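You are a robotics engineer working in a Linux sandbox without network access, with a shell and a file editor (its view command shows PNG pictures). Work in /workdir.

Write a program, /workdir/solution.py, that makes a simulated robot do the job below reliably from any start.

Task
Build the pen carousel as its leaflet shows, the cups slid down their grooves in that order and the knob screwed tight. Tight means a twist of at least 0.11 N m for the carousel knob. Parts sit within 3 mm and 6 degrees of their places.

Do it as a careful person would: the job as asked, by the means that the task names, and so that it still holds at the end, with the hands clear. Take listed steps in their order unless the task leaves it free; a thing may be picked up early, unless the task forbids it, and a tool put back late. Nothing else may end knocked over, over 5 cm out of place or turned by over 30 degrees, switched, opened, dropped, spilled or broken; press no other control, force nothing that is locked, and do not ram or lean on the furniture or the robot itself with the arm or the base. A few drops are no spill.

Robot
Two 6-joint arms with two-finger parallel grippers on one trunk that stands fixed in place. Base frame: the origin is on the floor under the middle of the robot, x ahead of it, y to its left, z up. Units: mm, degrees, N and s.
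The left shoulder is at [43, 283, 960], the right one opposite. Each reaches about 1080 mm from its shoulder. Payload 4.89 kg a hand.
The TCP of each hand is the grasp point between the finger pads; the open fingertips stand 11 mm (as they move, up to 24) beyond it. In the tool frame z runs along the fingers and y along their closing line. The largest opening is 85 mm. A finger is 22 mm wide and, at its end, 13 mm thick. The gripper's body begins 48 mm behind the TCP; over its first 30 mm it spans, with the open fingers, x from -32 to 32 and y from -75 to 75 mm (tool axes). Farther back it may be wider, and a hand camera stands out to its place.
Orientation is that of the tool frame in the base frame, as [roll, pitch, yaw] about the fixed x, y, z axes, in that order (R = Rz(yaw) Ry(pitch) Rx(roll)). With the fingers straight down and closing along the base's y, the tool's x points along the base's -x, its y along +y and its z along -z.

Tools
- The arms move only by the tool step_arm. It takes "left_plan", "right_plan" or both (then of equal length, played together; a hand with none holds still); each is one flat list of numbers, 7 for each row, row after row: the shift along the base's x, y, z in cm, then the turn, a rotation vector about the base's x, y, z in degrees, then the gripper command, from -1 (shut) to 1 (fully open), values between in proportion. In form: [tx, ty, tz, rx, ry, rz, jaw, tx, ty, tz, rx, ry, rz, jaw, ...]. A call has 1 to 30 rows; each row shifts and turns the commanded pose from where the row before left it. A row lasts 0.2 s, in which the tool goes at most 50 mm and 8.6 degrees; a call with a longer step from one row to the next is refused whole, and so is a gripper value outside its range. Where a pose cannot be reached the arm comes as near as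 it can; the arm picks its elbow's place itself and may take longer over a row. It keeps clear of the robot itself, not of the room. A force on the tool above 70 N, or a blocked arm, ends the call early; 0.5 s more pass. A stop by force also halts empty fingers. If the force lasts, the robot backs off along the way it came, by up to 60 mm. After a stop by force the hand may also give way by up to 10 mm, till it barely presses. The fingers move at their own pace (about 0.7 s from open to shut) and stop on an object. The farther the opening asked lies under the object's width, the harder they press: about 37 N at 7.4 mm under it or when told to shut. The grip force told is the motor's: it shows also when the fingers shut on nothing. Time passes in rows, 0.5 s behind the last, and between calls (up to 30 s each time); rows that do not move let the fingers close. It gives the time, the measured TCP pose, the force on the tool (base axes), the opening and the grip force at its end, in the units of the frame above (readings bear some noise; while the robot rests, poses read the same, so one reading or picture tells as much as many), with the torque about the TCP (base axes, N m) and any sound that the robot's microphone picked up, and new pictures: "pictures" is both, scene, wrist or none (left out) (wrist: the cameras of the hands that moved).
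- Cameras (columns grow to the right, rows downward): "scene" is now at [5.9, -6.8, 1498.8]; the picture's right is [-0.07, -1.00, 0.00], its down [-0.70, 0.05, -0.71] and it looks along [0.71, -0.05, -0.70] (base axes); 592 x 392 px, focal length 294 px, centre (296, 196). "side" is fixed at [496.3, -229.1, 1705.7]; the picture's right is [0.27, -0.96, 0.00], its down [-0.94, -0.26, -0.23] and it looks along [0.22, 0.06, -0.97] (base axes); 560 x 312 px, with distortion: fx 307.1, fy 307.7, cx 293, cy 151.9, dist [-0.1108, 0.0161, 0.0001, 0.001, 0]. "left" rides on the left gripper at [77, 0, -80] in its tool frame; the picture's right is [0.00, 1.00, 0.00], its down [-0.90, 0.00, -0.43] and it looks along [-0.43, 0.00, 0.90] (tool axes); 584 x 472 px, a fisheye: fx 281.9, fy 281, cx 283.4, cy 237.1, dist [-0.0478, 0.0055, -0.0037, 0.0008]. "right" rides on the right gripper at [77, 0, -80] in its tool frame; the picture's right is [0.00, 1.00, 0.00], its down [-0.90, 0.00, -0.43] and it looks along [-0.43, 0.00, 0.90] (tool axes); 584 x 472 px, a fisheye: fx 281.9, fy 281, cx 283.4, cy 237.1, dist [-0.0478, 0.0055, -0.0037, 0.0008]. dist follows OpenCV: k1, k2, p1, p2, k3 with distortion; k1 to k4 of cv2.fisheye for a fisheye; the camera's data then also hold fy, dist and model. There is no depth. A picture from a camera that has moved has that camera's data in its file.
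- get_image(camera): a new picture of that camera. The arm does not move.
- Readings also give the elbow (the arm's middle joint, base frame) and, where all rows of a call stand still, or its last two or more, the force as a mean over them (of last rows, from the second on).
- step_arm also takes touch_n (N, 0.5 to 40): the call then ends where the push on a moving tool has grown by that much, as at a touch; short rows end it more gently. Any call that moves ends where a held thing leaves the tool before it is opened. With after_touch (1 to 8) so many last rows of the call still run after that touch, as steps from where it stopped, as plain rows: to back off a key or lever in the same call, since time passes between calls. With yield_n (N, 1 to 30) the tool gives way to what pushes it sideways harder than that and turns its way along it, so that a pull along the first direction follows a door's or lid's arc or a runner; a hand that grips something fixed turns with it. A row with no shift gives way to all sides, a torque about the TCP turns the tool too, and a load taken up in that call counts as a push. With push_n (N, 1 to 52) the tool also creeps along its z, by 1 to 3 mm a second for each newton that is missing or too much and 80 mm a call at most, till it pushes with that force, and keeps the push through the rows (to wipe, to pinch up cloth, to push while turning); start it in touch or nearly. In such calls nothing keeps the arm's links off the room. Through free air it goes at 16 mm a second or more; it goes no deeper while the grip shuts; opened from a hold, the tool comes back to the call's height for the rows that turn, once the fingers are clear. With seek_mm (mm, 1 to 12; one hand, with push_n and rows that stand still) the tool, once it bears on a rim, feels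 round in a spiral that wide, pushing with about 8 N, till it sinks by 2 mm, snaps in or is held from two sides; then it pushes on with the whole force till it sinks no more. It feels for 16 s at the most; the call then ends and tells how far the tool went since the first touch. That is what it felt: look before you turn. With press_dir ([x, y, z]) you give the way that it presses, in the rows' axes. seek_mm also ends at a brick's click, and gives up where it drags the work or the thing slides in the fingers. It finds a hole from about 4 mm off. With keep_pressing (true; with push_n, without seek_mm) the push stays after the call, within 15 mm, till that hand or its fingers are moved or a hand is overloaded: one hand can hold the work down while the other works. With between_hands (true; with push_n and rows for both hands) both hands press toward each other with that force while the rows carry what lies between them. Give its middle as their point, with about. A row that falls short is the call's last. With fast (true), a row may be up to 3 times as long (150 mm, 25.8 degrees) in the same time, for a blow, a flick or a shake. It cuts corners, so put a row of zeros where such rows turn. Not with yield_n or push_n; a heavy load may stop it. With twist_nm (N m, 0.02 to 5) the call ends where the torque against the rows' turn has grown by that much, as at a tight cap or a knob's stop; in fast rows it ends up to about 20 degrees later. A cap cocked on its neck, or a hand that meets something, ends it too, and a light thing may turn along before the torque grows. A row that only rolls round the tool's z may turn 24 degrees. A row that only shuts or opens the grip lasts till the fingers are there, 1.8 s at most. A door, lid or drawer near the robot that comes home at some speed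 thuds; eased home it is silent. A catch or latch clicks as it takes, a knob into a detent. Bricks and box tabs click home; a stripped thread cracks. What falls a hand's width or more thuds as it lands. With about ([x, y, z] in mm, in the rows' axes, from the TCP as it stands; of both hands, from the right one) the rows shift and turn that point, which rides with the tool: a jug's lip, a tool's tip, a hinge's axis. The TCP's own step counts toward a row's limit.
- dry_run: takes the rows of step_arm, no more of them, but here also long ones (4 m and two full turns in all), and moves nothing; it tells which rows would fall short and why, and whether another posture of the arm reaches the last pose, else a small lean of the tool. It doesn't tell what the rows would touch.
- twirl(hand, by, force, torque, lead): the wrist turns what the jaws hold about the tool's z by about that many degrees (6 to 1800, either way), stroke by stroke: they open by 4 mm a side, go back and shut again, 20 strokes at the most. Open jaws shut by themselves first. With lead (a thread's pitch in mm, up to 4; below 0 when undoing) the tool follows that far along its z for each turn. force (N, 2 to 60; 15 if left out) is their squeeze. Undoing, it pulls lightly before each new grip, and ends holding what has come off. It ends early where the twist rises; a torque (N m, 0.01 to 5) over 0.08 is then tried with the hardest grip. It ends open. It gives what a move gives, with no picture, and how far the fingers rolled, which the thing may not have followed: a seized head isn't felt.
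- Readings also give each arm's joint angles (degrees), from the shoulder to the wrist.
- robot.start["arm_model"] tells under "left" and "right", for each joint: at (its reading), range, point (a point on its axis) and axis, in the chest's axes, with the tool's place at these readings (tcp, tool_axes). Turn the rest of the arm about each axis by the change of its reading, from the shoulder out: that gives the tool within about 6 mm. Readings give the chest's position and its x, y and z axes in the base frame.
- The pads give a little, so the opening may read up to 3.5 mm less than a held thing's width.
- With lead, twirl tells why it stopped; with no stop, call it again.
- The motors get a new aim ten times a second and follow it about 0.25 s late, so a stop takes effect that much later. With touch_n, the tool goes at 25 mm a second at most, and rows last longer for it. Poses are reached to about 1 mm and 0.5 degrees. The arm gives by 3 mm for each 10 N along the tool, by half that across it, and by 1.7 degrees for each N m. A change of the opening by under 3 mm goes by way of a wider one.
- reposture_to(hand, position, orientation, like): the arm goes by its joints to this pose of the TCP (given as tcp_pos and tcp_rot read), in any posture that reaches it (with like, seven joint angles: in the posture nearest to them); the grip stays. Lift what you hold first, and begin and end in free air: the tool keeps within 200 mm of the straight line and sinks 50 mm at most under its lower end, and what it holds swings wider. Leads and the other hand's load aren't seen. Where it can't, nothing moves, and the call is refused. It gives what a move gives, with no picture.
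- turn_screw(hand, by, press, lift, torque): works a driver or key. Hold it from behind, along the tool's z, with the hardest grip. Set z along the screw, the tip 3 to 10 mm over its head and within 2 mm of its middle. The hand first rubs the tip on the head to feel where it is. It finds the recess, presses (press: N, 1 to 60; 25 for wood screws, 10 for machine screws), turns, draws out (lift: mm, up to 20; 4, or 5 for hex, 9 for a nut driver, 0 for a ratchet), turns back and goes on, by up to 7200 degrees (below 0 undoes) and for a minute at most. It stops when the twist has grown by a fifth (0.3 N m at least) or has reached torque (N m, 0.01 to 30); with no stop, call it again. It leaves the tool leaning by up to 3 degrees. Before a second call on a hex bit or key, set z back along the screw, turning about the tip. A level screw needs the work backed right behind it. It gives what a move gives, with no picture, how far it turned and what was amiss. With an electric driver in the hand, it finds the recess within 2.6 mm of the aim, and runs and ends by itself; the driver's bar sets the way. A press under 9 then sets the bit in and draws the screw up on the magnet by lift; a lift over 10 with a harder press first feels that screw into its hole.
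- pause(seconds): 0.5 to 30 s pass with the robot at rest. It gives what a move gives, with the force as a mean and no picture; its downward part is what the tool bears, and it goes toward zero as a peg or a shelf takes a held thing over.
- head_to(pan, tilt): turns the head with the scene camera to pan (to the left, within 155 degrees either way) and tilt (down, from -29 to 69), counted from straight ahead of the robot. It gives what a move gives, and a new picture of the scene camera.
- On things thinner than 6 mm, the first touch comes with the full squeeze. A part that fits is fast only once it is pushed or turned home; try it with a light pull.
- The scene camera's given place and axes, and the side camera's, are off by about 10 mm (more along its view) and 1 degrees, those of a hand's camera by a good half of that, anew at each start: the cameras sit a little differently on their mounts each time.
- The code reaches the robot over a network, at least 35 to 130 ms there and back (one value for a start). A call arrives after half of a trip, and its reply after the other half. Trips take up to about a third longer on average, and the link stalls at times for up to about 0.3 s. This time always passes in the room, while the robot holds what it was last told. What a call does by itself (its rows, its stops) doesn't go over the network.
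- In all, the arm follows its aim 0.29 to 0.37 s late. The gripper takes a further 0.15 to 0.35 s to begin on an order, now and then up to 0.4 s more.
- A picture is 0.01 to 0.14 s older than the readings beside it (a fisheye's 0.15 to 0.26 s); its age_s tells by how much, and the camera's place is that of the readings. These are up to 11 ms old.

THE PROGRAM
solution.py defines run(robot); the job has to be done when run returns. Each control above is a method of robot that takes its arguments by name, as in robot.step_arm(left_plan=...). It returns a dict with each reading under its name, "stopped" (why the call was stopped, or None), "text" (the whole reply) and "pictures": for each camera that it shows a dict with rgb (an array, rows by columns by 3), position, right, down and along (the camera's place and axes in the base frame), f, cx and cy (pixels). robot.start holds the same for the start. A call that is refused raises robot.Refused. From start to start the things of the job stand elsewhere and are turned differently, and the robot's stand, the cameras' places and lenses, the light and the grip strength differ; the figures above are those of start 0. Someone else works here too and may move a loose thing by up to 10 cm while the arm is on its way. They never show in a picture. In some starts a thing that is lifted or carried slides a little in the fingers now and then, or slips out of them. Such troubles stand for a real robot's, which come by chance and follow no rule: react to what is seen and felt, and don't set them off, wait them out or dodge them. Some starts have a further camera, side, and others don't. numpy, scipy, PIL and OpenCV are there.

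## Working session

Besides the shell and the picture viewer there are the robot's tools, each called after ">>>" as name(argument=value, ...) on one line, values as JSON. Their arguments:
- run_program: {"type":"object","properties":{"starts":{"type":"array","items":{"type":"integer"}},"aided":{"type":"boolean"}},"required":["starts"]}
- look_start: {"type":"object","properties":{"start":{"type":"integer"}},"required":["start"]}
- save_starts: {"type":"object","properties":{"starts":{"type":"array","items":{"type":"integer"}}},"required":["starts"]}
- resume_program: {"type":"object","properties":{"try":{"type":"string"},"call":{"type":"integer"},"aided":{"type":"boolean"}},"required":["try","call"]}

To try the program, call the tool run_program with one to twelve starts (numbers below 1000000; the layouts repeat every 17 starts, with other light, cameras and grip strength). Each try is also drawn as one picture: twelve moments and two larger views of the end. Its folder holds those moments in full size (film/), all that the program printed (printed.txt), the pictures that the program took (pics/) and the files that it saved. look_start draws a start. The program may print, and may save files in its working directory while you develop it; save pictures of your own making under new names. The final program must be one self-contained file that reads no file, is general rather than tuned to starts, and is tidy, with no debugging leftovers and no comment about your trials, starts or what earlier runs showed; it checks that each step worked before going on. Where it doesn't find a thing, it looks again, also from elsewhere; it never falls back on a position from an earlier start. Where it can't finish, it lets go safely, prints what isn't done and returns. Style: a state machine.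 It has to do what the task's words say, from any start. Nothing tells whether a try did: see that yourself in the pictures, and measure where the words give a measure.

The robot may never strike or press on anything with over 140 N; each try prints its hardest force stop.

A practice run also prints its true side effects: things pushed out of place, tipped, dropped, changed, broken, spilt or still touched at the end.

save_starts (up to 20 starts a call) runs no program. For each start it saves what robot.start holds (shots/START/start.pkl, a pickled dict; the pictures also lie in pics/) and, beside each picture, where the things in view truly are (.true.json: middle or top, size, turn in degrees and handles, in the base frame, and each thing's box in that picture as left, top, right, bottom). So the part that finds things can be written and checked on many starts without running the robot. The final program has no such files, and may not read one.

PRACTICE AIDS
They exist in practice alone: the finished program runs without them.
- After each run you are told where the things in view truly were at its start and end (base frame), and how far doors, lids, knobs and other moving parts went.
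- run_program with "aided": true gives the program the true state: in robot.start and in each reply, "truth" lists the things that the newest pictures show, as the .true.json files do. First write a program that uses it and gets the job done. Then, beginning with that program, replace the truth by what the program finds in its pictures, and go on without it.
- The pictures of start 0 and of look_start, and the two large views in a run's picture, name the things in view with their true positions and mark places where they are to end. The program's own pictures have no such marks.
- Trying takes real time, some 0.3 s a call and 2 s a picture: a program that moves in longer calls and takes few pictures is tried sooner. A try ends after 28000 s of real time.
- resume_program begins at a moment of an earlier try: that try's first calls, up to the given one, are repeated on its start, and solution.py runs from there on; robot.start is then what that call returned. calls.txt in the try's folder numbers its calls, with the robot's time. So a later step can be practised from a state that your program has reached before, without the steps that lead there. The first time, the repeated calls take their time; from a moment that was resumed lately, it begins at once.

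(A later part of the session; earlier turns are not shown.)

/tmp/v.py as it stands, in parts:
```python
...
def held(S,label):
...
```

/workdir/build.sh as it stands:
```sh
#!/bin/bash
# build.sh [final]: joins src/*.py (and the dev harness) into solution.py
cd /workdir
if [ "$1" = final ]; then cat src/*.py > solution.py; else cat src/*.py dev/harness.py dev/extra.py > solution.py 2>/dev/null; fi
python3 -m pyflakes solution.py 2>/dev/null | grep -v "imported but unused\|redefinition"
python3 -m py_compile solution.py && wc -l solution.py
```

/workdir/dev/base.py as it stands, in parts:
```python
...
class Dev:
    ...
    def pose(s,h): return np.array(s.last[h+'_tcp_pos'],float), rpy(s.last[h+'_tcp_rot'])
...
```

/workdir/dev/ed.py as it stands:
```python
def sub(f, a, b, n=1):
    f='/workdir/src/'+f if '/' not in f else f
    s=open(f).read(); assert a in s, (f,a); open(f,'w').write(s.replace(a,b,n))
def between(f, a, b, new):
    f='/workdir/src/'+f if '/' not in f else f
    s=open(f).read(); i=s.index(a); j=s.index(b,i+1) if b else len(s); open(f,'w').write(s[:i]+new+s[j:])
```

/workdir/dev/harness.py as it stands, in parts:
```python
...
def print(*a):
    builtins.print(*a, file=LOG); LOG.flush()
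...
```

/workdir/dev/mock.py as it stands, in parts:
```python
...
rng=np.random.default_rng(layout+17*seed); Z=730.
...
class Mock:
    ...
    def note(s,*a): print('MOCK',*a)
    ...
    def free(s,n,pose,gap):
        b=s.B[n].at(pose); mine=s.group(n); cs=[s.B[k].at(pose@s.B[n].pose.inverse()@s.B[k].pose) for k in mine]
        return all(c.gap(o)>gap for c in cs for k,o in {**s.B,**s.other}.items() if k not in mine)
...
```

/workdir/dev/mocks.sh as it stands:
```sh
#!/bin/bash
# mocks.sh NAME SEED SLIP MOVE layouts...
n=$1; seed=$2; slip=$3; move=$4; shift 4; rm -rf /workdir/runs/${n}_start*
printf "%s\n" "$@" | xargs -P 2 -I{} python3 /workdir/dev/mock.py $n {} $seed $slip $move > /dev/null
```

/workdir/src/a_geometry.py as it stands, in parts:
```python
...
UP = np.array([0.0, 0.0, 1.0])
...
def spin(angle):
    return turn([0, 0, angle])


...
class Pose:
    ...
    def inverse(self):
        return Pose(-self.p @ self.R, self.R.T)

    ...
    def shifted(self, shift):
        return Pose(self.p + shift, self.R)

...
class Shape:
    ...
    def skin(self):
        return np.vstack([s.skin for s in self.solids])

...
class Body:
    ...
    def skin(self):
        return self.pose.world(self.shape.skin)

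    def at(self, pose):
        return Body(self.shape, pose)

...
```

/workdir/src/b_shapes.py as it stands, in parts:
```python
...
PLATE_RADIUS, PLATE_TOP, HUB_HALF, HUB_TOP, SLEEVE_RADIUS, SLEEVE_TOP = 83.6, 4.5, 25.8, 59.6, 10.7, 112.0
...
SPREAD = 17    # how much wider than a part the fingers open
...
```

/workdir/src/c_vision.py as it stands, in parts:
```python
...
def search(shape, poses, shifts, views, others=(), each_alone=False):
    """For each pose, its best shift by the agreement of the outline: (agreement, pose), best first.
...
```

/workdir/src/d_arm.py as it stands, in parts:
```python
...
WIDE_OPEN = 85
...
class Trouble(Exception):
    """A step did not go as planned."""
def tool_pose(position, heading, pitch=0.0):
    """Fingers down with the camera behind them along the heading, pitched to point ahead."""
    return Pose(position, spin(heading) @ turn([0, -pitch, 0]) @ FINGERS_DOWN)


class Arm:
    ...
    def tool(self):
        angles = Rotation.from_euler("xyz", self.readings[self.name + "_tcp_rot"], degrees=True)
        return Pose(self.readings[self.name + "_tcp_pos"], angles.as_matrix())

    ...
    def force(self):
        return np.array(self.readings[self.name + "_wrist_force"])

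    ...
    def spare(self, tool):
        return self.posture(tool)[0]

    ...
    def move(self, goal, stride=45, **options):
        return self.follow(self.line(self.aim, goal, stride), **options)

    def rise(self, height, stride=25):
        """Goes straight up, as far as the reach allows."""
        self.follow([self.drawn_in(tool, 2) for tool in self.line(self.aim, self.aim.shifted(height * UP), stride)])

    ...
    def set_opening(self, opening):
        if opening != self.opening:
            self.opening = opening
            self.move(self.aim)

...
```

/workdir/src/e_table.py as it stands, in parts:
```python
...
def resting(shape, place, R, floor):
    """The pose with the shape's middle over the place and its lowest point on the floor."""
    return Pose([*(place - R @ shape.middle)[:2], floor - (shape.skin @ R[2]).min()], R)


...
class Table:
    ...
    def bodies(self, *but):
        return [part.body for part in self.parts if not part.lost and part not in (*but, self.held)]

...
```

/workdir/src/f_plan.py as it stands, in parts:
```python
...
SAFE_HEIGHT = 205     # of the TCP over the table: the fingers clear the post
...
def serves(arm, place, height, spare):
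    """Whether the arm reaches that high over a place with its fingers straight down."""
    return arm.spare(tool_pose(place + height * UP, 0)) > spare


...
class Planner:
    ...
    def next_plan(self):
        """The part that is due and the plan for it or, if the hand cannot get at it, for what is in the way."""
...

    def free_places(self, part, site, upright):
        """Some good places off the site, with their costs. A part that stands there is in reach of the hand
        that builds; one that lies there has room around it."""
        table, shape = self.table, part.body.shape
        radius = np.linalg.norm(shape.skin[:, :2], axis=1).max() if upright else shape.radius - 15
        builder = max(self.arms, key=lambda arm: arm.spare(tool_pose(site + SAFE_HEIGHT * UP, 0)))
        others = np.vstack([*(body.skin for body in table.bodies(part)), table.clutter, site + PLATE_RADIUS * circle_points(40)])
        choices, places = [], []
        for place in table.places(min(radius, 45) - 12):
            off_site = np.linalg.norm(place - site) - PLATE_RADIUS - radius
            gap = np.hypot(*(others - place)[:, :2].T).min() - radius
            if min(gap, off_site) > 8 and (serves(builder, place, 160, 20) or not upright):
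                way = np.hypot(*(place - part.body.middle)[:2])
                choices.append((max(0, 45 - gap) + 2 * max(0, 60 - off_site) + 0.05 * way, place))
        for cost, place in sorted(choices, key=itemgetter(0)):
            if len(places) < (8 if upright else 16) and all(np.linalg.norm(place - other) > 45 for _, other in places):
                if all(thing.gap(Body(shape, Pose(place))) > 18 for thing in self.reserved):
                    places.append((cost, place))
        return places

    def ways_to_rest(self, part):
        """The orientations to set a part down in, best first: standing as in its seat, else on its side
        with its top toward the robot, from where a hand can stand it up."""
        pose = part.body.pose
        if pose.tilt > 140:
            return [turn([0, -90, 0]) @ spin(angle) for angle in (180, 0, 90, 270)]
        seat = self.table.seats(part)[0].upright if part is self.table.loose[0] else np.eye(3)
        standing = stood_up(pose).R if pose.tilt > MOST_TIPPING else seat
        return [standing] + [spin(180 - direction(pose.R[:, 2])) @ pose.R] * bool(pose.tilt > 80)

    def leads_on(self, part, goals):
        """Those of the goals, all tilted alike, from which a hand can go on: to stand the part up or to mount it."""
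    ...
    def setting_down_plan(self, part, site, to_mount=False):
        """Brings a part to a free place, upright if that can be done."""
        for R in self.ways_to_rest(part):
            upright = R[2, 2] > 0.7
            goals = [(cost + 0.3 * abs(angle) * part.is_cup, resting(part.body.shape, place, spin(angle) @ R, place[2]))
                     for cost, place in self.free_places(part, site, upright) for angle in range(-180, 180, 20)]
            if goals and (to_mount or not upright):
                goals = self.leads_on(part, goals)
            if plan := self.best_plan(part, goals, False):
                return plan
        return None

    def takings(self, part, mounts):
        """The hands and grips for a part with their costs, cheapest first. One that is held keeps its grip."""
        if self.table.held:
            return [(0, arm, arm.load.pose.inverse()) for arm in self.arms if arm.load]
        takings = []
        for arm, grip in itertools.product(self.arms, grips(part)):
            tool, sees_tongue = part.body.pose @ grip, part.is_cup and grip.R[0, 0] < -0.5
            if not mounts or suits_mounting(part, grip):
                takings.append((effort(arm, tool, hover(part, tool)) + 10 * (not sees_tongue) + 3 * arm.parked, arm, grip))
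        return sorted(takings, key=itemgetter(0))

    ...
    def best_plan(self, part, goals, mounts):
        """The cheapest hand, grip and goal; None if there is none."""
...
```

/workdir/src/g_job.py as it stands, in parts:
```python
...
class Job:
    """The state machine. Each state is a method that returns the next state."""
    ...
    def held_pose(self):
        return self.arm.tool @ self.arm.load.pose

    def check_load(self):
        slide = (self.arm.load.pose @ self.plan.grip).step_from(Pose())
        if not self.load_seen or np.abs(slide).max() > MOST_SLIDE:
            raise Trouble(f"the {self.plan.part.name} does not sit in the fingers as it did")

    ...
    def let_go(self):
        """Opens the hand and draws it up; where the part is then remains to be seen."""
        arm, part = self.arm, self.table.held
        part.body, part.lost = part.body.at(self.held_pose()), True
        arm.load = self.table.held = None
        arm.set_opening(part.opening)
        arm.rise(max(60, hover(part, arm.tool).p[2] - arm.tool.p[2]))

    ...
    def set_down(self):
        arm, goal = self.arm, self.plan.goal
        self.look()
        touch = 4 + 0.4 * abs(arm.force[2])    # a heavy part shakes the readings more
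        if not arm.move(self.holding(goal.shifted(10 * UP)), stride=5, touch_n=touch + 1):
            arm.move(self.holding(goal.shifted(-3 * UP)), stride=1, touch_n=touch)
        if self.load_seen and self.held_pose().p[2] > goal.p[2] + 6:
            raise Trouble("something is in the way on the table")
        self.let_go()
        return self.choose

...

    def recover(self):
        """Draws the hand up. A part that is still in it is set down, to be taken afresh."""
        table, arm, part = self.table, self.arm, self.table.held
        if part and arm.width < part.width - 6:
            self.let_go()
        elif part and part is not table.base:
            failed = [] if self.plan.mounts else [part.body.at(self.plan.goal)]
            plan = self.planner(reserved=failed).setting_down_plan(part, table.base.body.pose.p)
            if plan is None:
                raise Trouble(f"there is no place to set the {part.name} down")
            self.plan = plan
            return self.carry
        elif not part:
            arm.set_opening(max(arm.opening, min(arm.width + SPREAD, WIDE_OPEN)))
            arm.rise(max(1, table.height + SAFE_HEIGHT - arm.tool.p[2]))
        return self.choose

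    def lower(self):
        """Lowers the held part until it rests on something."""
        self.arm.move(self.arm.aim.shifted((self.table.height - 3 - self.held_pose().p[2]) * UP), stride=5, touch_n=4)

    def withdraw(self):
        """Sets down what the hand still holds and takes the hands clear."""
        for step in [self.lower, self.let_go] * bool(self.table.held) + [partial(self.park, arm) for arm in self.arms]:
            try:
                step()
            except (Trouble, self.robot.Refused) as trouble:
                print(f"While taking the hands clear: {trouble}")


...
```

```bash
cd /workdir && cut -c1-220 runs/025_start137/trace.txt | head -90; python3 dev/judge.py 025 | grep -v vantage | grep -v "mounts=True" | cut -c1-160 | head -70
```

```text
[0 t=0] survey left ['foot', 'ring', 'turntable', 'red cup', 'yellow cup', 'teal cup', 'blue cup', 'knob']
   locate foot True [753.26 -26.6  729.79] tilt 0  
   locate ring True [616.77 -29.22 729.87] tilt 0  
   locate turntable True [832.79 171.85 730.1 ] tilt 0  
   locate red cup True [ 659.77 -267.81  730.06] tilt 0  [ 0.6 -1.3 -0.3 -1.2 -2.2 -3.  -2.5 -3. ]
   locate yellow cup True [ 637.43 -176.07  730.49] tilt 0  [ 0.1 -1.5 -1.7 -0.9 -3.4 -4.2 -4.9 -4.7]
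   locate teal cup True [ 800.59 -166.27  729.59] tilt 0  [ 0.3 -1.  -2.  -1.4 -4.  -5.4 -5.9 -4.9]
   locate blue cup True [ 888.63 -335.52  729.68] tilt 0  [ 0.3 -0.7 -0.7 -0.1 -1.4 -1.8 -2.6 -2.6]
   locate knob True [694.38 158.41 729.53] tilt 0  
   table 729.5829434601727 [array([ 79.29,   1.29, -92.19]), array([ 73.63,  -2.01, -68.85])]
   plan right ring mounts=True cost 23 lean 0->0 roll 111->114 from [617. -29. 730.] to [753. -27. 746.] cpu 0.8
[44 t=64] approach right ring
   track ring True [0.78 0.89] [616.99 -29.7  729.99]  
[49 t=100] take right ring
   # 50 step_arm 5  [616.3, -27.2, 754.6] F [-0.8, -0.2, 1.1] M [0.01, 0.01, 0.04] 
[54 t=108] carry right ring
   load True [0.61 0.91] at [-0.77  0.24 25.32] step [ 1.43 -0.81  0.97 -3.27 -2.76  0.07] w 40.4 
   vantage load at [710. -25. 901.] goal [753. -27. 746.] from [617. -30. 730.]
   track foot True [0.79 0.81] [753.13 -26.52 729.81]  
[61 t=119] mate right ring
   load True [0.6 0.9] at [-0.79  0.25 25.35] step [ 0.2  -0.19  1.12  2.12  2.34 -0.07] w 40.4 
   track foot True [0.81 0.86] [753.11 -26.54 729.8 ]  
   # 69 step_arm 2.5  [754.1, -27.0, 898.9] F [0.3, 0.7, -1.9] M [0.0, 0.02, 0.02] depth 7.0
[69 t=131] slide right ring
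   # 70 step_arm 8  [753.4, -26.9, 836.2] F [0.9, 0.6, -1.5] M [0.01, -0.01, -0.03] depth 69.7
[72 t=138] seek right ['ring']
   seated ring True [0.74 0.87] [-0.14 -0.18  0.14  0.2   0.02 -0.  ]
The ring is in its place.
   plan left turntable mounts=True cost 29 lean 0->0 roll 84->82 from [833. 172. 730.] to [753. -27. 754.] cpu 1.2
[74 t=139] approach right turntable
   track turntable True [0.79 0.75] [832.37 171.43 730.01]  
[81 t=155] take left turntable
   # 82 step_arm 5  [830.6, 173.0, 827.8] F [0.2, -0.4, -0.7] M [-0.01, -0.01, -0.02] 
[87 t=164] carry left turntable
   load True [0.46 0.74] at [ -9.91  -0.36 117.88] step [ 4.25  4.41 -8.61 -1.09  0.32 -0.52] w 21.9 
   vantage load at [848. 114. 883.] goal [753. -27. 754.] from [832. 171. 730.]
carry: the turntable does not sit in the fingers as it did
[94 t=172] recover left turntable
recover: there is no place to set the turntable down
[94 t=172] recover left turntable
recover: there is no place to set the turntable down
[94 t=172] recover left turntable
recover: there is no place to set the turntable down
[94 t=172] recover left turntable
recover: there is no place to set the turntable down
[94 t=172] recover left turntable
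recover: there is no place to set the turntable down
[94 t=172] recover left turntable
recover: there is no place to set the turntable down
[94 t=172] recover left turntable
recover: there is no place to set the turntable down
[94 t=172] recover left turntable
recover: there is no place to set the turntable down
[94 t=172] recover left turntable
recover: there is no place to set the turntable down
[94 t=172] recover left turntable
recover: there is no place to set the turntable down
[94 t=172] recover left turntable
recover: there is no place to set the turntable down
[94 t=172] recover left turntable
recover: there is no place to set the turntable down
[94 t=172] recover left turntable
recover: there is no place to set the turntable down
[94 t=172] recover left turntable
recover: there is no place to set the turntable down
[94 t=172] recover left turntable
recover: there is no place to set the turntable down
[94 t=172] recover left turntable
recover: there is no place to set the turntable down
[94 t=172] recover left turntable
recover: there is no place to set the turntable down
[94 t=172] recover left turntable
recover: there is no place to set the turntable down
[94 t=172] recover left turntable
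recover: there is no place to set the turntable down
   # 95 step_arm 4  [843.8, 107.4, 852.9] F [0.2, 0.2, -1.3] M [0.04, -0.01, 0.03] depth 145.7
   # 96 step_arm 4 STOP [843.2, 107.4, 848.8] F [-0.2, 0.8, -2.0] M [-0.01, 0.02, -0.01] depth 149.8
Not done: the turntable is not in its place.
Not done: the red cup is not in its place.
Not done: the yellow cup is not in its place.
Not done: the teal cup is not in its place.
Not done: the blue cup is not in its place.
Not done: the knob is not in its place.
END t=190 calls 100 cpu 43
== 025_start127 END t=710 calls 
   0 plan right foot mounts=False cost 21 lean 0->0 roll -87->-88 from [ 838. -122.  730.] to [ 816. -116.  730.] cpu 0.9
   probes ring:7.6 turn:7.0 red:6.2 yell:5.9 teal:7.0 blue:6.1 knob:2.0 examine 4
== 025_start128 END t=663 calls 
   44 The ring is not where it was.
   probes ring:6.7 turn:7.8 red:6.4 yell:5.2 teal:8.7 blue:6.9 knob:1.6 examine 2
== 025_start129 END t=662 calls 
   0 plan right foot mounts=False cost 21 lean 0->0 roll 109->109 from [ 845. -143.  730.] to [ 828. -140.  730.] cpu 1.1
   probes ring:7.1 turn:7.6 red:7.4 yell:5.6 teal:5.7 blue:5.9 knob:2.5 examine 1
== 025_start130 END t=685 calls 
   133 The yellow cup is not where it was.
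   probes ring:7.3 turn:7.0 red:6.5 yell:5.3 teal:5.3 blue:5.1 knob:1.3 examine 4
== 025_start131 END t=770 calls 
   53 carry: stopped in row 1 (right hand): the held thing left the tool; the commanded pose is now the measured one
   148 seated red cup False [0.7  0.48] [-0.    0.1  -2.32 -0.47  0.27  0.48]
   165 carry: stopped in row 7 (right hand): the held thing left the tool; the commanded pose is now the measured one
   268 plan right knob mounts=False cost 64 lean 12->12 roll 60->72 from [625.   6. 730.] to [708. 100. 730.] cpu 10.1
   probes ring:7.1 turn:7.2 red:7.7 yell:5.8 teal:6.3 blue:6.5 knob:1.6 examine 3
== 025_start132 END t=701 calls 
   53 carry: stopped in row 4 (right hand): the held thing left the tool; the commanded pose is now the measured one
   86 seated ring False [0.78 0.21] [-0.33  0.25  0.61  0.01 -0.17 -0.  ]
   92 The turntable is not where it was.
   probes ring:8.0 turn:7.4 red:7.4 yell:5.9 teal:5.8 blue:5.8 knob:6.1 examine 5
== 025_start133 END t=638 calls 
   probes ring:8.4 turn:6.9 red:6.6 yell:0.1,6.3 teal:7.3 blue:7.2 knob:5.9 examine 1
== 025_start134 END t=873 calls 
   0 plan right teal cup mounts=False cost 13 lean 0->0 roll 25->-23 from [ 783. -184.  730.] to [819.  40. 730.] cpu 0.8
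   64 plan right foot mounts=False cost 45 lean 12->12 roll -118->-114 from [889. -59. 730.] to [ 828. -140.  730.] cpu 1.4
   95 carry: stopped in row 3 (right hand): the held thing left the tool; the commanded pose is now the measured one
   98 seated ring False [0.76 0.88] [-0.02  0.02 -4.87 -0.01 -0.02 -0.  ]
   128 The turntable is not where it was.
   177 plan right red cup mounts=False cost 65 lean 12->12 roll -152->41 from [ 989. -199.  730.] to [ 818. -298.  730.] cpu 2.4
   probes ring:6.7 turn:7.7 red:6.3 yell:6.2 teal:6.1 blue:6.8 knob:2.2 examine 3
== 025_start135 END t=702 calls 
   144 plan right yellow cup mounts=False cost 24 lean 0->0 roll 85->-88 from [ 915. -308.  730.] to [ 909. -308.  730.] cpu 2.0
   probes ring:6.5 turn:7.0 red:7.0 yell:4.8 teal:4.5 blue:5.0 knob:3.7 examine 4
== 025_start136 END t=688 calls 
   160 plan right teal cup mounts=False cost 40 lean 12->12 roll 65->89 from [905. -81. 729.] to [ 852. -233.  729.] cpu 1.7
   174 carry: stopped in row 8 (right hand): the held thing left the tool; the commanded pose is now the measured one
   180 plan right teal cup mounts=False cost 23 lean 0->0 roll -29->-5 from [ 874. -148.  729.] to [ 852. -233.  729.] cpu 1.5
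   probes ring:8.3 turn:6.5 red:6.3 yell:6.9 teal:5.1 blue:5.9 knob:1.7 examine 2
== 025_start137 END t=190 calls 
   87 carry: the turntable does not sit in the fingers as it did
   94 recover: there is no place to set the turntable down
   94 Not done: the turntable is not in its place.
   probes ring:7.0 examine 0
== 025_start138 END t=722 calls 
   117 plan right red cup mounts=False cost 25 lean 0->0 roll 77->-8 from [ 666. -270.  729.] to [ 720. -281.  729.] cpu 2.8
   139 seated red cup False [0.88 0.79] [ 0.06  0.08  7.48 -0.37 -0.38  0.79]
   243 carry: the blue cup does not sit in the fingers as it did
   250 plan right blue cup mounts=False cost 1 lean 0->1 roll -22->-13 from [826. -69. 816.] to [ 891. -188.  729.] cpu 0.2
   probes ring:8.3 turn:2.0,8.4 red:5.6 yell:5.3 teal:5.9 blue:4.5 knob:2.0 examine 2
```

```bash
cd /workdir && cat dev/mock.py | cut -c1-230
```

```text
"""mock.py NAME LAYOUT SEED [slip] [move]: runs solution.py against a crude kinematic mock (logic tests only)."""
import sys, os, json, glob, pickle, time
os.environ['OMP_NUM_THREADS']='1'
name,layout,seed=sys.argv[1],int(sys.argv[2]),int(sys.argv[3]); SLIP=float(sys.argv[4]) if len(sys.argv)>4 else 0; MOVE=float(sys.argv[5]) if len(sys.argv)>5 else 0
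D=f'/workdir/runs/{name}_start{layout+17*seed}'; os.makedirs(D,exist_ok=True); os.chdir(D)
exec(compile(open('/workdir/solution.py').read(),'solution.py','exec'))
cv2.setNumThreads(1)
rng=np.random.default_rng(layout+17*seed); Z=730.
def fd(r,a,b,n=48): return Solid(np.vstack([r*circle_points(n)+a*UP,r*circle_points(n)+b*UP]))
def rcup(h):
    c=[Q@([19.8,19.8,0]+5*spin(a)[:,0])+z*UP for Q in QUARTERS for a in (0,30,60,90) for z in (1.4,h)]
    return [Solid(c),Solid([(x,s*y,z) for x,y in((-24.8,4),(-30.9,7.85)) for s in(1,-1) for z in(0,55)])]
LOOKS={'foot':([fd(70,2,13.2),fd(4.85,13,138,16),fd(4,138,151,16)],(75,77,80)),'ring':([fd(20.8,0,8.7)],(215,175,80)),
 'turntable':([fd(83.6,0,4.5,64),box([-25.8,25.8],[-25.8,25.8],[0,59.6]),fd(10.7,59,112,24)],(225,225,220)),'knob':([fd(15.9,6.4,25.2,32),fd(10,0,7,24)],(28,28,30)),
 **{c+' cup':(rcup(CUP_HEIGHTS[c]),k) for c,k in dict(red=(200,55,45),yellow=(215,170,35),teal=(30,140,130),blue=(45,70,150)).items()}}
def texture(n,q,nl):
    r=np.hypot(q[:,0],q[:,1]); top=nl[:,2]>.9; f=np.ones(len(q)); m=np.abs(q[:,:2])
    if n=='foot': f[r<5.5]=.6; f[top&(q[:,2]>100)]=1.4
    if n=='ring': f[r<5.7]=.2
    if n=='knob': f[top&(r<14.2)]=1.8
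    if n=='turntable': f[(r<5.2)]=.3; f[(m.min(1)<5.6)&(m.max(1)>19.8)&(m.max(1)<26)&(q[:,2]>5)]=.55; f[top&(q[:,2]<5)]*=.85; f[top&(q[:,2]>100)]*=1.1
    if 'cup' in n:
        i=top&(m.max(1)<21.9); f[i]=(.35+.2*(m[:,0]>m[:,1])+.2*np.sin(q[:,0]*.7)*np.sin(q[:,1]*.7))[i]; f[(q[:,0]<-24.5)&(q[:,0]>-30.8)&(m[:,1]<9)&(q[:,2]<56)]=.55
    return f
class Mock:
    class Refused(Exception): pass
    def __init__(s):
        s.start=pickle.load(open(f'/workdir/shots/{layout}/start.pkl','rb')); s.t=0; s.notes=[]
        T={t['name']:t for f in glob.glob(f'/workdir/shots/{layout}/pics/*.true.json') for t in json.load(open(f))['things']}
        s.P={p.name:p for p in kit()}; s.B={}
        for n,p in s.P.items():
            t=T[TRUE_NAMES[n]]; R=spin(t['yaw']); s.B[n]=Body(p.plain+tongue_shape(p.colour) if p.is_cup else p.plain,Pose(np.r_[t['centre'][:2],Z]+R@[3*p.is_cup,0,0],R))
        s.other={n:Body(Shape([box(*[[-d/2,d/2] for d in t['size']])]),Pose(t['centre'],spin(t['yaw']))) for n,t in T.items() if n not in TRUE_NAMES.values() and 'leaflet' not in n}
        s.A={h:Arm(None,h,s.start) for h in('left','right')}; s.tool={h:a.tool for h,a in s.A.items()}; s.w={h:85. for h in s.A}; s.jaw=dict(s.w)
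        s.mount={h:a.mount.pose.nudged(rng.normal(size=6)*[3,3,4,.4,.4,.4]) for h,a in s.A.items()}; s.held=None; s.on=[]; s.tight=False; s.moves=MOVE; s.rays={}
    def note(s,*a): print('MOCK',*a)
    def reply(s,stopped=None,**k):
        r=dict(stopped=stopped,text='',time=s.t,pictures={},**k)
        for h,t in s.tool.items():
            r.update({h+'_tcp_pos':(t.p+rng.normal(size=3)*.2).round(1).tolist(),h+'_tcp_rot':Rotation.from_matrix(t.R).as_euler('xyz',degrees=True).round(1).tolist(),h+'_gripper_width':s.w[h],h+'_wrist_force':[0,0,0],h+'_moment':
        return r
    def pause(s,seconds): s.t+=seconds; return s.reply()
    def group(s,n): return ['foot']+s.on if n=='foot' else [n]
    def place(s,n,pose):
        d=pose@s.B[n].pose.inverse()
        for k in s.group(n): p=d@s.B[k].pose; s.B[k].pose=Pose(p.p,Rotation.from_matrix(p.R).as_matrix())
    def mate(s,n):
        b=s.B[n].pose; f=s.B['foot'].pose
        if n=='foot' or b.tilt>4: return None
        if 'cup' not in n:
            if np.hypot(*(b.p-f.p)[:2])<1.6: return Pose([*f.p[:2],f.p[2]+(147.5 if n=='knob' else s.P[n].seat.p[2])],b.upright)
        elif 'turntable' in s.on:
            for Q in QUARTERS:
                g=s.B['turntable'].pose@Pose(Q@[51,0,4.5],Q); e=g.local(b.p)
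                if (-.4 if e[2]>48 else -1.5)<e[0]<3.2 and abs(e[1])<1.8 and abs(b.step_from(g)[5])<4: return g
    def blocked(s,h):
        n=s.held[1] if s.held and s.held[0]==h else None; hand=Body(gripper_shape(round(s.w[h]),trim=.5),s.tool[h]); mine=s.group(n) if n else []
        if hand.skin[:,2].min()<Z-.3: return 'hand-table'
        for k,b in {**s.B,**s.other}.items():
            if k not in mine and hand.gap(b)<-1: return 'hand-'+k
        if n:
            b=s.B[n]; g=s.mate(n)
            if b.skin[:,2].min()<Z-.2: return 'rest'
            if g and b.pose.p[2]<g.p[2]-.1: return 'rest'
            for k,o in {**s.B,**s.other}.items():
                if k not in mine and not (g and k in ['foot']+s.on) and b.gap(o)<-.1: return ('rest' if k in('foot','turntable') and b.pose.tilt<5 else n+'-'+k)
    def free(s,n,pose,gap):
        b=s.B[n].at(pose); mine=s.group(n); cs=[s.B[k].at(pose@s.B[n].pose.inverse()@s.B[k].pose) for k in mine]
        return all(c.gap(o)>gap for c in cs for k,o in {**s.B,**s.other}.items() if k not in mine)
    def drop(s):
        n=s.held[1]; s.held=None; b=s.B[n]; g=s.mate(n); height=b.skin[:,2].min()-Z
        if g and (b.pose.p[2]<Z+s.P[n].entry or 'cup' not in n): b.pose=b.pose if n in s.on else g; s.on+=[n]*(n not in s.on); return
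        for k in range(300):
            R=b.pose.upright if b.pose.tilt<25 else b.pose.R
            if height<15 and b.pose.tilt>25:
                R=turn(np.degrees(np.cross(R[:,np.abs(R[2]).argmax()]*np.sign(R[2,np.abs(R[2]).argmax()]),UP)))@R
            if height>15 and n not in('foot','turntable','ring'):
                R=spin(rng.uniform(0,360))@turn([0,rng.choice([0,90,90,180]),0])@QUARTERS[rng.integers(4) if 'cup' in n else 0]
            p=resting(s.P[n].plain,b.pose.world(s.P[n].plain.middle)+rng.normal(size=3)*(k*.5+height*.2*(n!='foot')),R,Z)
            if s.free(n,p,0) and 570<p.p[0]<960 and -500<p.p[1]<240: break
        s.place(n,p)
        if height>3: s.note(n,'fell',round(height),'to',p.p.round(),'tilt',round(p.tilt))
    def grip(s,h,w):
        if w==s.jaw[h]: return
        s.jaw[h]=w; t=s.tool[h]
        if s.held and s.held[0]==h:
            if w>s.w[h]: s.drop(); s.w[h]=w
            return
        pad=grid(np.linspace(-10,10,11),np.arange(-s.w[h]/2,s.w[h]/2,.25),fingertip(w+20)-np.arange(3.5,36,1.5)) if w<s.w[h] else None
        for n,b in list(s.B.items())[::-1] if pad is not None else []:
            if np.linalg.norm(b.middle-t.p)>b.shape.radius+50: continue
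            y=pad[Shape(LOOKS[n][0]).distance(b.pose.local(t.world(pad)))<0,1]
            if len(y) and np.ptp(y)>w:
                if n in s.on and n!='knob': s.on.remove(n)
                s.place(n,b.pose.shifted(-t.R[:,1]*(y.max()+y.min())/2)); s.w[h]=np.ptp(y); s.held=(h,n,t.inverse()@b.pose); return
        s.w[h]=w
    def step_arm(s,left_plan=None,right_plan=None,touch_n=None,**k):
        h='left' if left_plan else 'right'; rows=np.reshape(left_plan or right_plan,(-1,7)); s.t+=1
        if len(rows)>30 or np.linalg.norm(rows[:,:3],axis=1).max()>5 or np.linalg.norm(rows[:,3:6],axis=1).max()>8.6 or np.abs(rows[:,6]).max()>1: s.note('REFUSED'); raise s.Refused('bad rows')
        for row in rows:
            s.grip(h,(row[6]+1)*42.5); d=np.r_[row[:3]*10,row[3:6]]; m=int(np.linalg.norm(d[:3])/(.5 if touch_n else 8))+1; s.t+=.2
            for _ in range(m):
                old=s.tool[h]; s.tool[h]=old.nudged(d/m); mine=s.held and s.held[0]==h
                if mine: s.place(s.held[1],s.tool[h]@s.held[2])
                why=s.blocked(h) if d.any() else None
                if why and not (d[2]>0 and not d[:2].round(1).any()):
                    s.tool[h]=old
                    if mine: s.place(s.held[1],old@s.held[2])
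                    if why!='rest' or not touch_n: s.note('touch' if touch_n else 'COLLISION',why,old.p.round())
                    return s.reply('the force on the tool changed by as much as was asked' if touch_n else 'force')
            sp,roll=s.A[h].posture(s.tool[h])[:2]
            if sp<0 or abs(roll)>178: s.note('UNREACHABLE',round(sp),round(roll))
            if mine and np.linalg.norm(d[:3])>10:
                if rng.random()<SLIP/15: s.drop(); s.w[h]=0; return s.reply('the held thing left the tool')
                if rng.random()<SLIP/8 and s.held[1] not in('ring','foot'): s.held=(h,s.held[1],s.held[2].nudged(rng.normal(size=6)*[1.5*(s.held[1]!='turntable'),0,1.5,0,1.5,0])); s.note('slide')
            if not touch_n and rng.random()<s.moves:
                near=[n for n,b in s.B.items() if n not in s.on and not(s.held and s.held[1]==n) and d[2]<-10 and np.hypot(*(b.pose.p-s.tool[h].p)[:2])<60 and s.tool[h].p[2]>b.skin[:,2].max()+80]
                for n in near[:1]:
                    for _ in range(100):
                        p=s.B[n].pose.nudged(np.r_[spin(rng.uniform(0,360))[:,0]*rng.uniform(50,95),0,0,rng.uniform(-30,30)])
                        if s.free(n,p,12) and 590<p.p[0]<940 and -460<p.p[1]<210: s.place(n,p); s.note('moved',n,p.p.round()); s.moves*=.5; break
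        return s.reply()
    def twirl(s,hand,by,lead,**k):
        s.t+=50
        if s.held: s.drop()
        b=s.B['knob']; s.w[hand]=s.jaw[hand]=47
        if 'knob' not in s.on: return s.reply()
        dz=min(by/360*lead,b.pose.p[2]-Z-138); b.pose=b.pose.shifted(-dz*UP); s.tool[hand]=s.tool[hand].shifted(-dz*UP); s.tight=b.pose.p[2]<Z+138.01
        return s.reply('the twist at the wrist rose to the torque asked for' if s.tight else None)
    def get_image(s,camera):
        L=s.start['pictures'][camera]; H,W=L['rgb'].shape[:2]; cam=s.tool[camera]@s.mount[camera]
        if camera not in s.rays:
            u=(grid(np.arange(H*2)/2-.25,np.arange(W*2)/2-.25)-[L['cy'],L['cx']])/[L['fy'],L['f']]; d=np.hypot(*u.T)+1e-9; a=np.linspace(0,1.6,500)
            th=np.interp(d,a*np.polyval([*L['dist'][::-1],1],a*a),a); s.rays[camera]=np.c_[u[:,1]/d*np.sin(th),u[:,0]/d*np.sin(th),np.cos(th)].astype(np.float32)
        rays=s.rays[camera]@cam.R.T.astype(np.float32); im=np.full((len(rays),3),125,np.float32); zb=np.where(rays[:,2]<0,(Z-cam.p[2])/np.minimum(rays[:,2],-1e-6),1e9)+.3; truth=[]
        V=View(L,s.tool[camera],Mount(s.mount[camera]),85,Z); index=np.arange(H*W*4).reshape(H*2,W*2)
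        things=[(n,b.pose,*LOOKS[n]) for n,b in s.B.items()]+[('',s.tool[camera],gripper_shape(round(s.w[camera])).solids[4:],(45,45,45))]
        for n,pose,solids,colour in things:
            for so in solids:
                px=V.pixels(pose.world(so.skin)); lo=np.clip(px.min(0)*2-8,0,None).astype(int); hi=np.clip(px.max(0)*2+8,0,None).astype(int); I=index[lo[1]:hi[1],lo[0]:hi[0]].ravel()
                if not len(I): continue
                o=pose.local(cam.p); d=rays[I]@pose.R.astype(np.float32); den=d@so.planes[:,:3].T.astype(np.float32); t=-(so.planes[:,:3]@o+so.planes[:,3]).astype(np.float32)/np.where(den==0,1e-9,den)
                tin=np.where(den<0,t,-1e9); k=tin.argmax(1); tin=tin.max(1); hit=(tin<np.where(den>=0,t,1e9).min(1))&(tin>0)&(tin<zb[I])
                nl=so.planes[k[hit],:3]; f=(.72+.3*(nl@pose.R.T)@unit([.45,.25,1]))*texture(n,o+d[hit]*tin[hit,None],nl); zb[I[hit]]=tin[hit]; im[I[hit]]=f[:,None]*colour
            if n: truth.append(dict(name=TRUE_NAMES[n],centre=pose.world([-3*('cup' in n),0,s.P[n].plain.middle[2]]).round(1),yaw=direction(pose.R[:,0]),tilt=round(pose.tilt)))
        im=cv2.GaussianBlur(cv2.resize(im.reshape(H*2,W*2,3),(W,H),interpolation=cv2.INTER_AREA),(0,0),.5)+rng.normal(size=(H,W,3))*1.2
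        return dict(text='',stopped=None,truth=truth,pictures={camera:dict(L,rgb=im.clip(0,255).astype(np.uint8))})
m=Mock(); Recorder.dump=(lambda s,n,kw,r:(s.truth.update({t['name']:dict(t,n=s.n) for t in r.get('truth') or []}),setattr(s,'t',r.get('time',s.t)))) if not os.environ.get('KEEP') else Recorder.dump
if os.environ.get('FAST'):
    Mock.get_image=lambda s,camera:dict(text='',stopped=None,pictures={camera:s.start['pictures'][camera]})
    def tp(s,part):
        if part is s.base and s.built:
            if len(s.built)==1: return Pose(m.B['foot'].pose.p,part.body.pose.R)
            b=m.B[s.built[2].name].pose if len(s.built)>2 else m.B['turntable'].pose
            return Pose(m.B['foot'].pose.p,b.R if len(s.built)>2 else min((b.R@Q for Q in QUARTERS),key=lambda R:np.abs(R-part.body.pose.R).sum()))
        return m.B[part.name].pose
    def vote(s,part,views):
        if part.is_cup: part.votes=np.r_[2,np.zeros(7)]; part.body=Body(part.plain+tongue_shape(part.colour),part.body.pose)
    def locate(s,part,views,*a,**k): s.put(part,tp(s,part),views); return True
    def track(s,part,views,*a,**k):
        p=tp(s,part); part.lost=np.linalg.norm(p.p-part.body.pose.p)>12
        if not part.lost: part.body=part.body.at(p)
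        return not part.lost
    def measure(s,view): s.load=s.load.at(m.tool[s.name].inverse()@tp(REC['job'].table,REC['job'].table.held)); return True
    Table.vote,Table.locate,Table.track,Table.review,Arm.measure_load=vote,locate,track,lambda *a:None,measure
    Table.calibrate=lambda s,v,mo:[s.locate(p,v) for p in s.parts]
    Table.seated=lambda s,part,v:m.B[part.name].pose if part.name in m.on else None
if os.environ.get('STOP'):
    import code; Job.recover=lambda s:(exec(open(os.environ['STOP']).read(),globals(),) ,sys.exit())
if os.environ.get('AT'):
    _ch=Job.choose
    def choose(s):
        if len(s.table.built)==int(os.environ['AT']) and not s.wanted():
            globals()['job']=s; exec(open(os.environ['SCRIPT']).read(),globals()); sys.exit()
        return _ch(s)
    Job.choose=choose
run(m)
order=[round(wrap(direction(m.B[c+' cup'].pose.R[:,0])-direction(m.B['red cup'].pose.R[:,0]))%360) for c in CUP_HEIGHTS]
print('RESULT','ok' if len(m.on)==7 and m.tight and np.allclose(order,[0,90,180,270],atol=3) else ('FAILED',m.on,m.tight,order))
```

```bash
cd /workdir && PYTHONPATH=dev python3 - <<'E'
from ed import *
between('f_plan.py', '    def free_places(self', '    def ways_to_rest', '''    def free_places(self, part, site, upright):
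        """Groups of good places off the site, with their costs. For a part that is to stand, the group
        in reach of the hand that builds comes first; one that is to lie needs room around it."""
        table, shape = self.table, part.body.shape
        radius = np.linalg.norm(shape.skin[:, :2], axis=1).max() if upright else shape.radius - 15
        builder = max(self.arms, key=lambda arm: arm.spare(tool_pose(site + SAFE_HEIGHT * UP, 0)))
        others = np.vstack([*(body.skin for body in table.bodies(part)), table.clutter])
        choices, handy, remote = [], [], []
        for place in table.places(min(radius, 45) - 12):
            off_site = np.linalg.norm(place - site) - PLATE_RADIUS - radius
            gap = min(np.hypot(*(others - place)[:, :2].T).min() - radius, off_site)
            if gap > 8:
                way = np.hypot(*(place - part.body.middle)[:2])
                choices.append((max(0, 45 - gap) + 2 * max(0, 60 - off_site) + 0.05 * way, place))
        for cost, place in sorted(choices, key=itemgetter(0)):
            group = remote if upright and not serves(builder, place, 160, 20) else handy
            if len(group) < (8 if upright else 16) and all(np.linalg.norm(place - other) > 45 for _, other in group):
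                if all(thing.gap(Body(shape, Pose(place))) > 18 for thing in self.reserved):
                    group.append((cost, place))
        return [group for group in (handy, remote) if group]

''')
between('f_plan.py', '''            goals = [(cost + 0.3 * abs(angle)''', '    def takings', '''            for places in self.free_places(part, site, upright):
                goals = [(cost + 0.3 * abs(angle) * part.is_cup, resting(shape, place, spin(angle) @ R, place[2]))
                         for cost, place in places for angle in range(-180, 180, 20)]
                if to_mount or not upright:
                    goals = self.leads_on(part, goals)
                if plan := self.best_plan(part, goals, False):
                    return plan
        return None

''')
sub('f_plan.py', '''        """Brings a part to a free place, upright if that can be done."""
''', '''        """Brings a part to a free place, upright if that can be done."""
        shape = part.body.shape
''')
between('g_job.py', '    def recover(self):', '    def withdraw', '''    def recover(self):
        """Draws the hand up. A part that is still in it is set down, to be taken afresh."""
        table, arm, part = self.table, self.arm, self.table.held
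        if not part:
            arm.set_opening(max(arm.opening, min(arm.width + SPREAD, WIDE_OPEN)))
            arm.rise(max(1, table.height + SAFE_HEIGHT - arm.tool.p[2]))
            return self.choose
        if arm.width > part.width - 6:
            planner = self.planner(reserved=[] if self.plan.mounts else [part.body.at(self.plan.goal)])
            site = table.base.body.pose.p
            if plan := planner.next_plan()[1] if part is table.base else planner.setting_down_plan(part, site):
                self.plan = plan
                return self.carry
            self.lower()
        self.let_go()
        return self.choose

    def lower(self):
        """Lowers the held part until it rests on something."""
        arm = self.arm
        arm.move(arm.aim.shifted((self.table.height - 30 - self.held_pose().p[2]) * UP), stride=4, touch_n=self.touch())

''')
sub('g_job.py', '''        touch = 4 + 0.4 * abs(arm.force[2])    # a heavy part shakes the readings more
''', '''        touch = self.touch()
''')
sub('g_job.py', '''    def check_load(self):''', '''    def touch(self):
        """The force that tells that the held part rests; a heavy one shakes the readings more."""
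        return 4 + 0.4 * min(abs(self.arm.force[2]), 15)

    def check_load(self):''')
s=open('dev/mock.py').read()
s=s.replace("""            if not touch_n and rng.random()<s.moves:""","""                if rng.random()<BIG and s.held[1] not in('ring','foot','knob') and s.held[2].p[2]<s.P[s.held[1]].grip+15 and s.B[s.held[1]].skin[:,2].min()>Z+22 and s.B[s.held[1]].pose.tilt<20 and s.free(s.held[1],s.B[s.held[1]].pose.shifted(-20*UP),1):
                    s.held=(h,s.held[1],s.tool[h].inverse()@s.B[s.held[1]].pose.shifted(-rng.uniform(12,17)*UP)); s.note('big slide',s.held[1])
            if not touch_n and rng.random()<s.moves:""").replace("D=f'/workdir/runs","BIG=float(os.environ.get('BIG',0))\nD=f'/workdir/runs")
open('dev/mock.py','w').write(s)
E
cat > dev/extra_doubt.py <<'E'
_check = Job.check_load
DOUBT = np.random.default_rng()
def check_load(s):
    if DOUBT.random() < 0.2: raise Trouble('doubt about the ' + s.plan.part.name)
    _check(s)
Job.check_load = check_load
MOST_TROUBLES = 40
_lower = Job.lower
Job.lower = lambda s: (print('LOWER', s.table.held.name, s.held_pose().p), _lower(s))
E
cp dev/extra_doubt.py dev/extra.py; ./build.sh; time FAST=1 BIG=0.03 dev/mocks.sh f25 1 0 0.3 0 1 2 3 4 5 6 7 8 9 10 11 12 13 14 15 16; grep -E "RESULT|LOWER|Traceback|COLLISION|no way|no free" runs/f25_*/trace.txt | cut -c1-160; grep -c "recover" runs/f25_*/trace.txt | tr '\n' ' '
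```

```text
2017 solution.py
Still running in the background as job /tmp/bash_jobs.1000/163481863888 (pid 8090).
```

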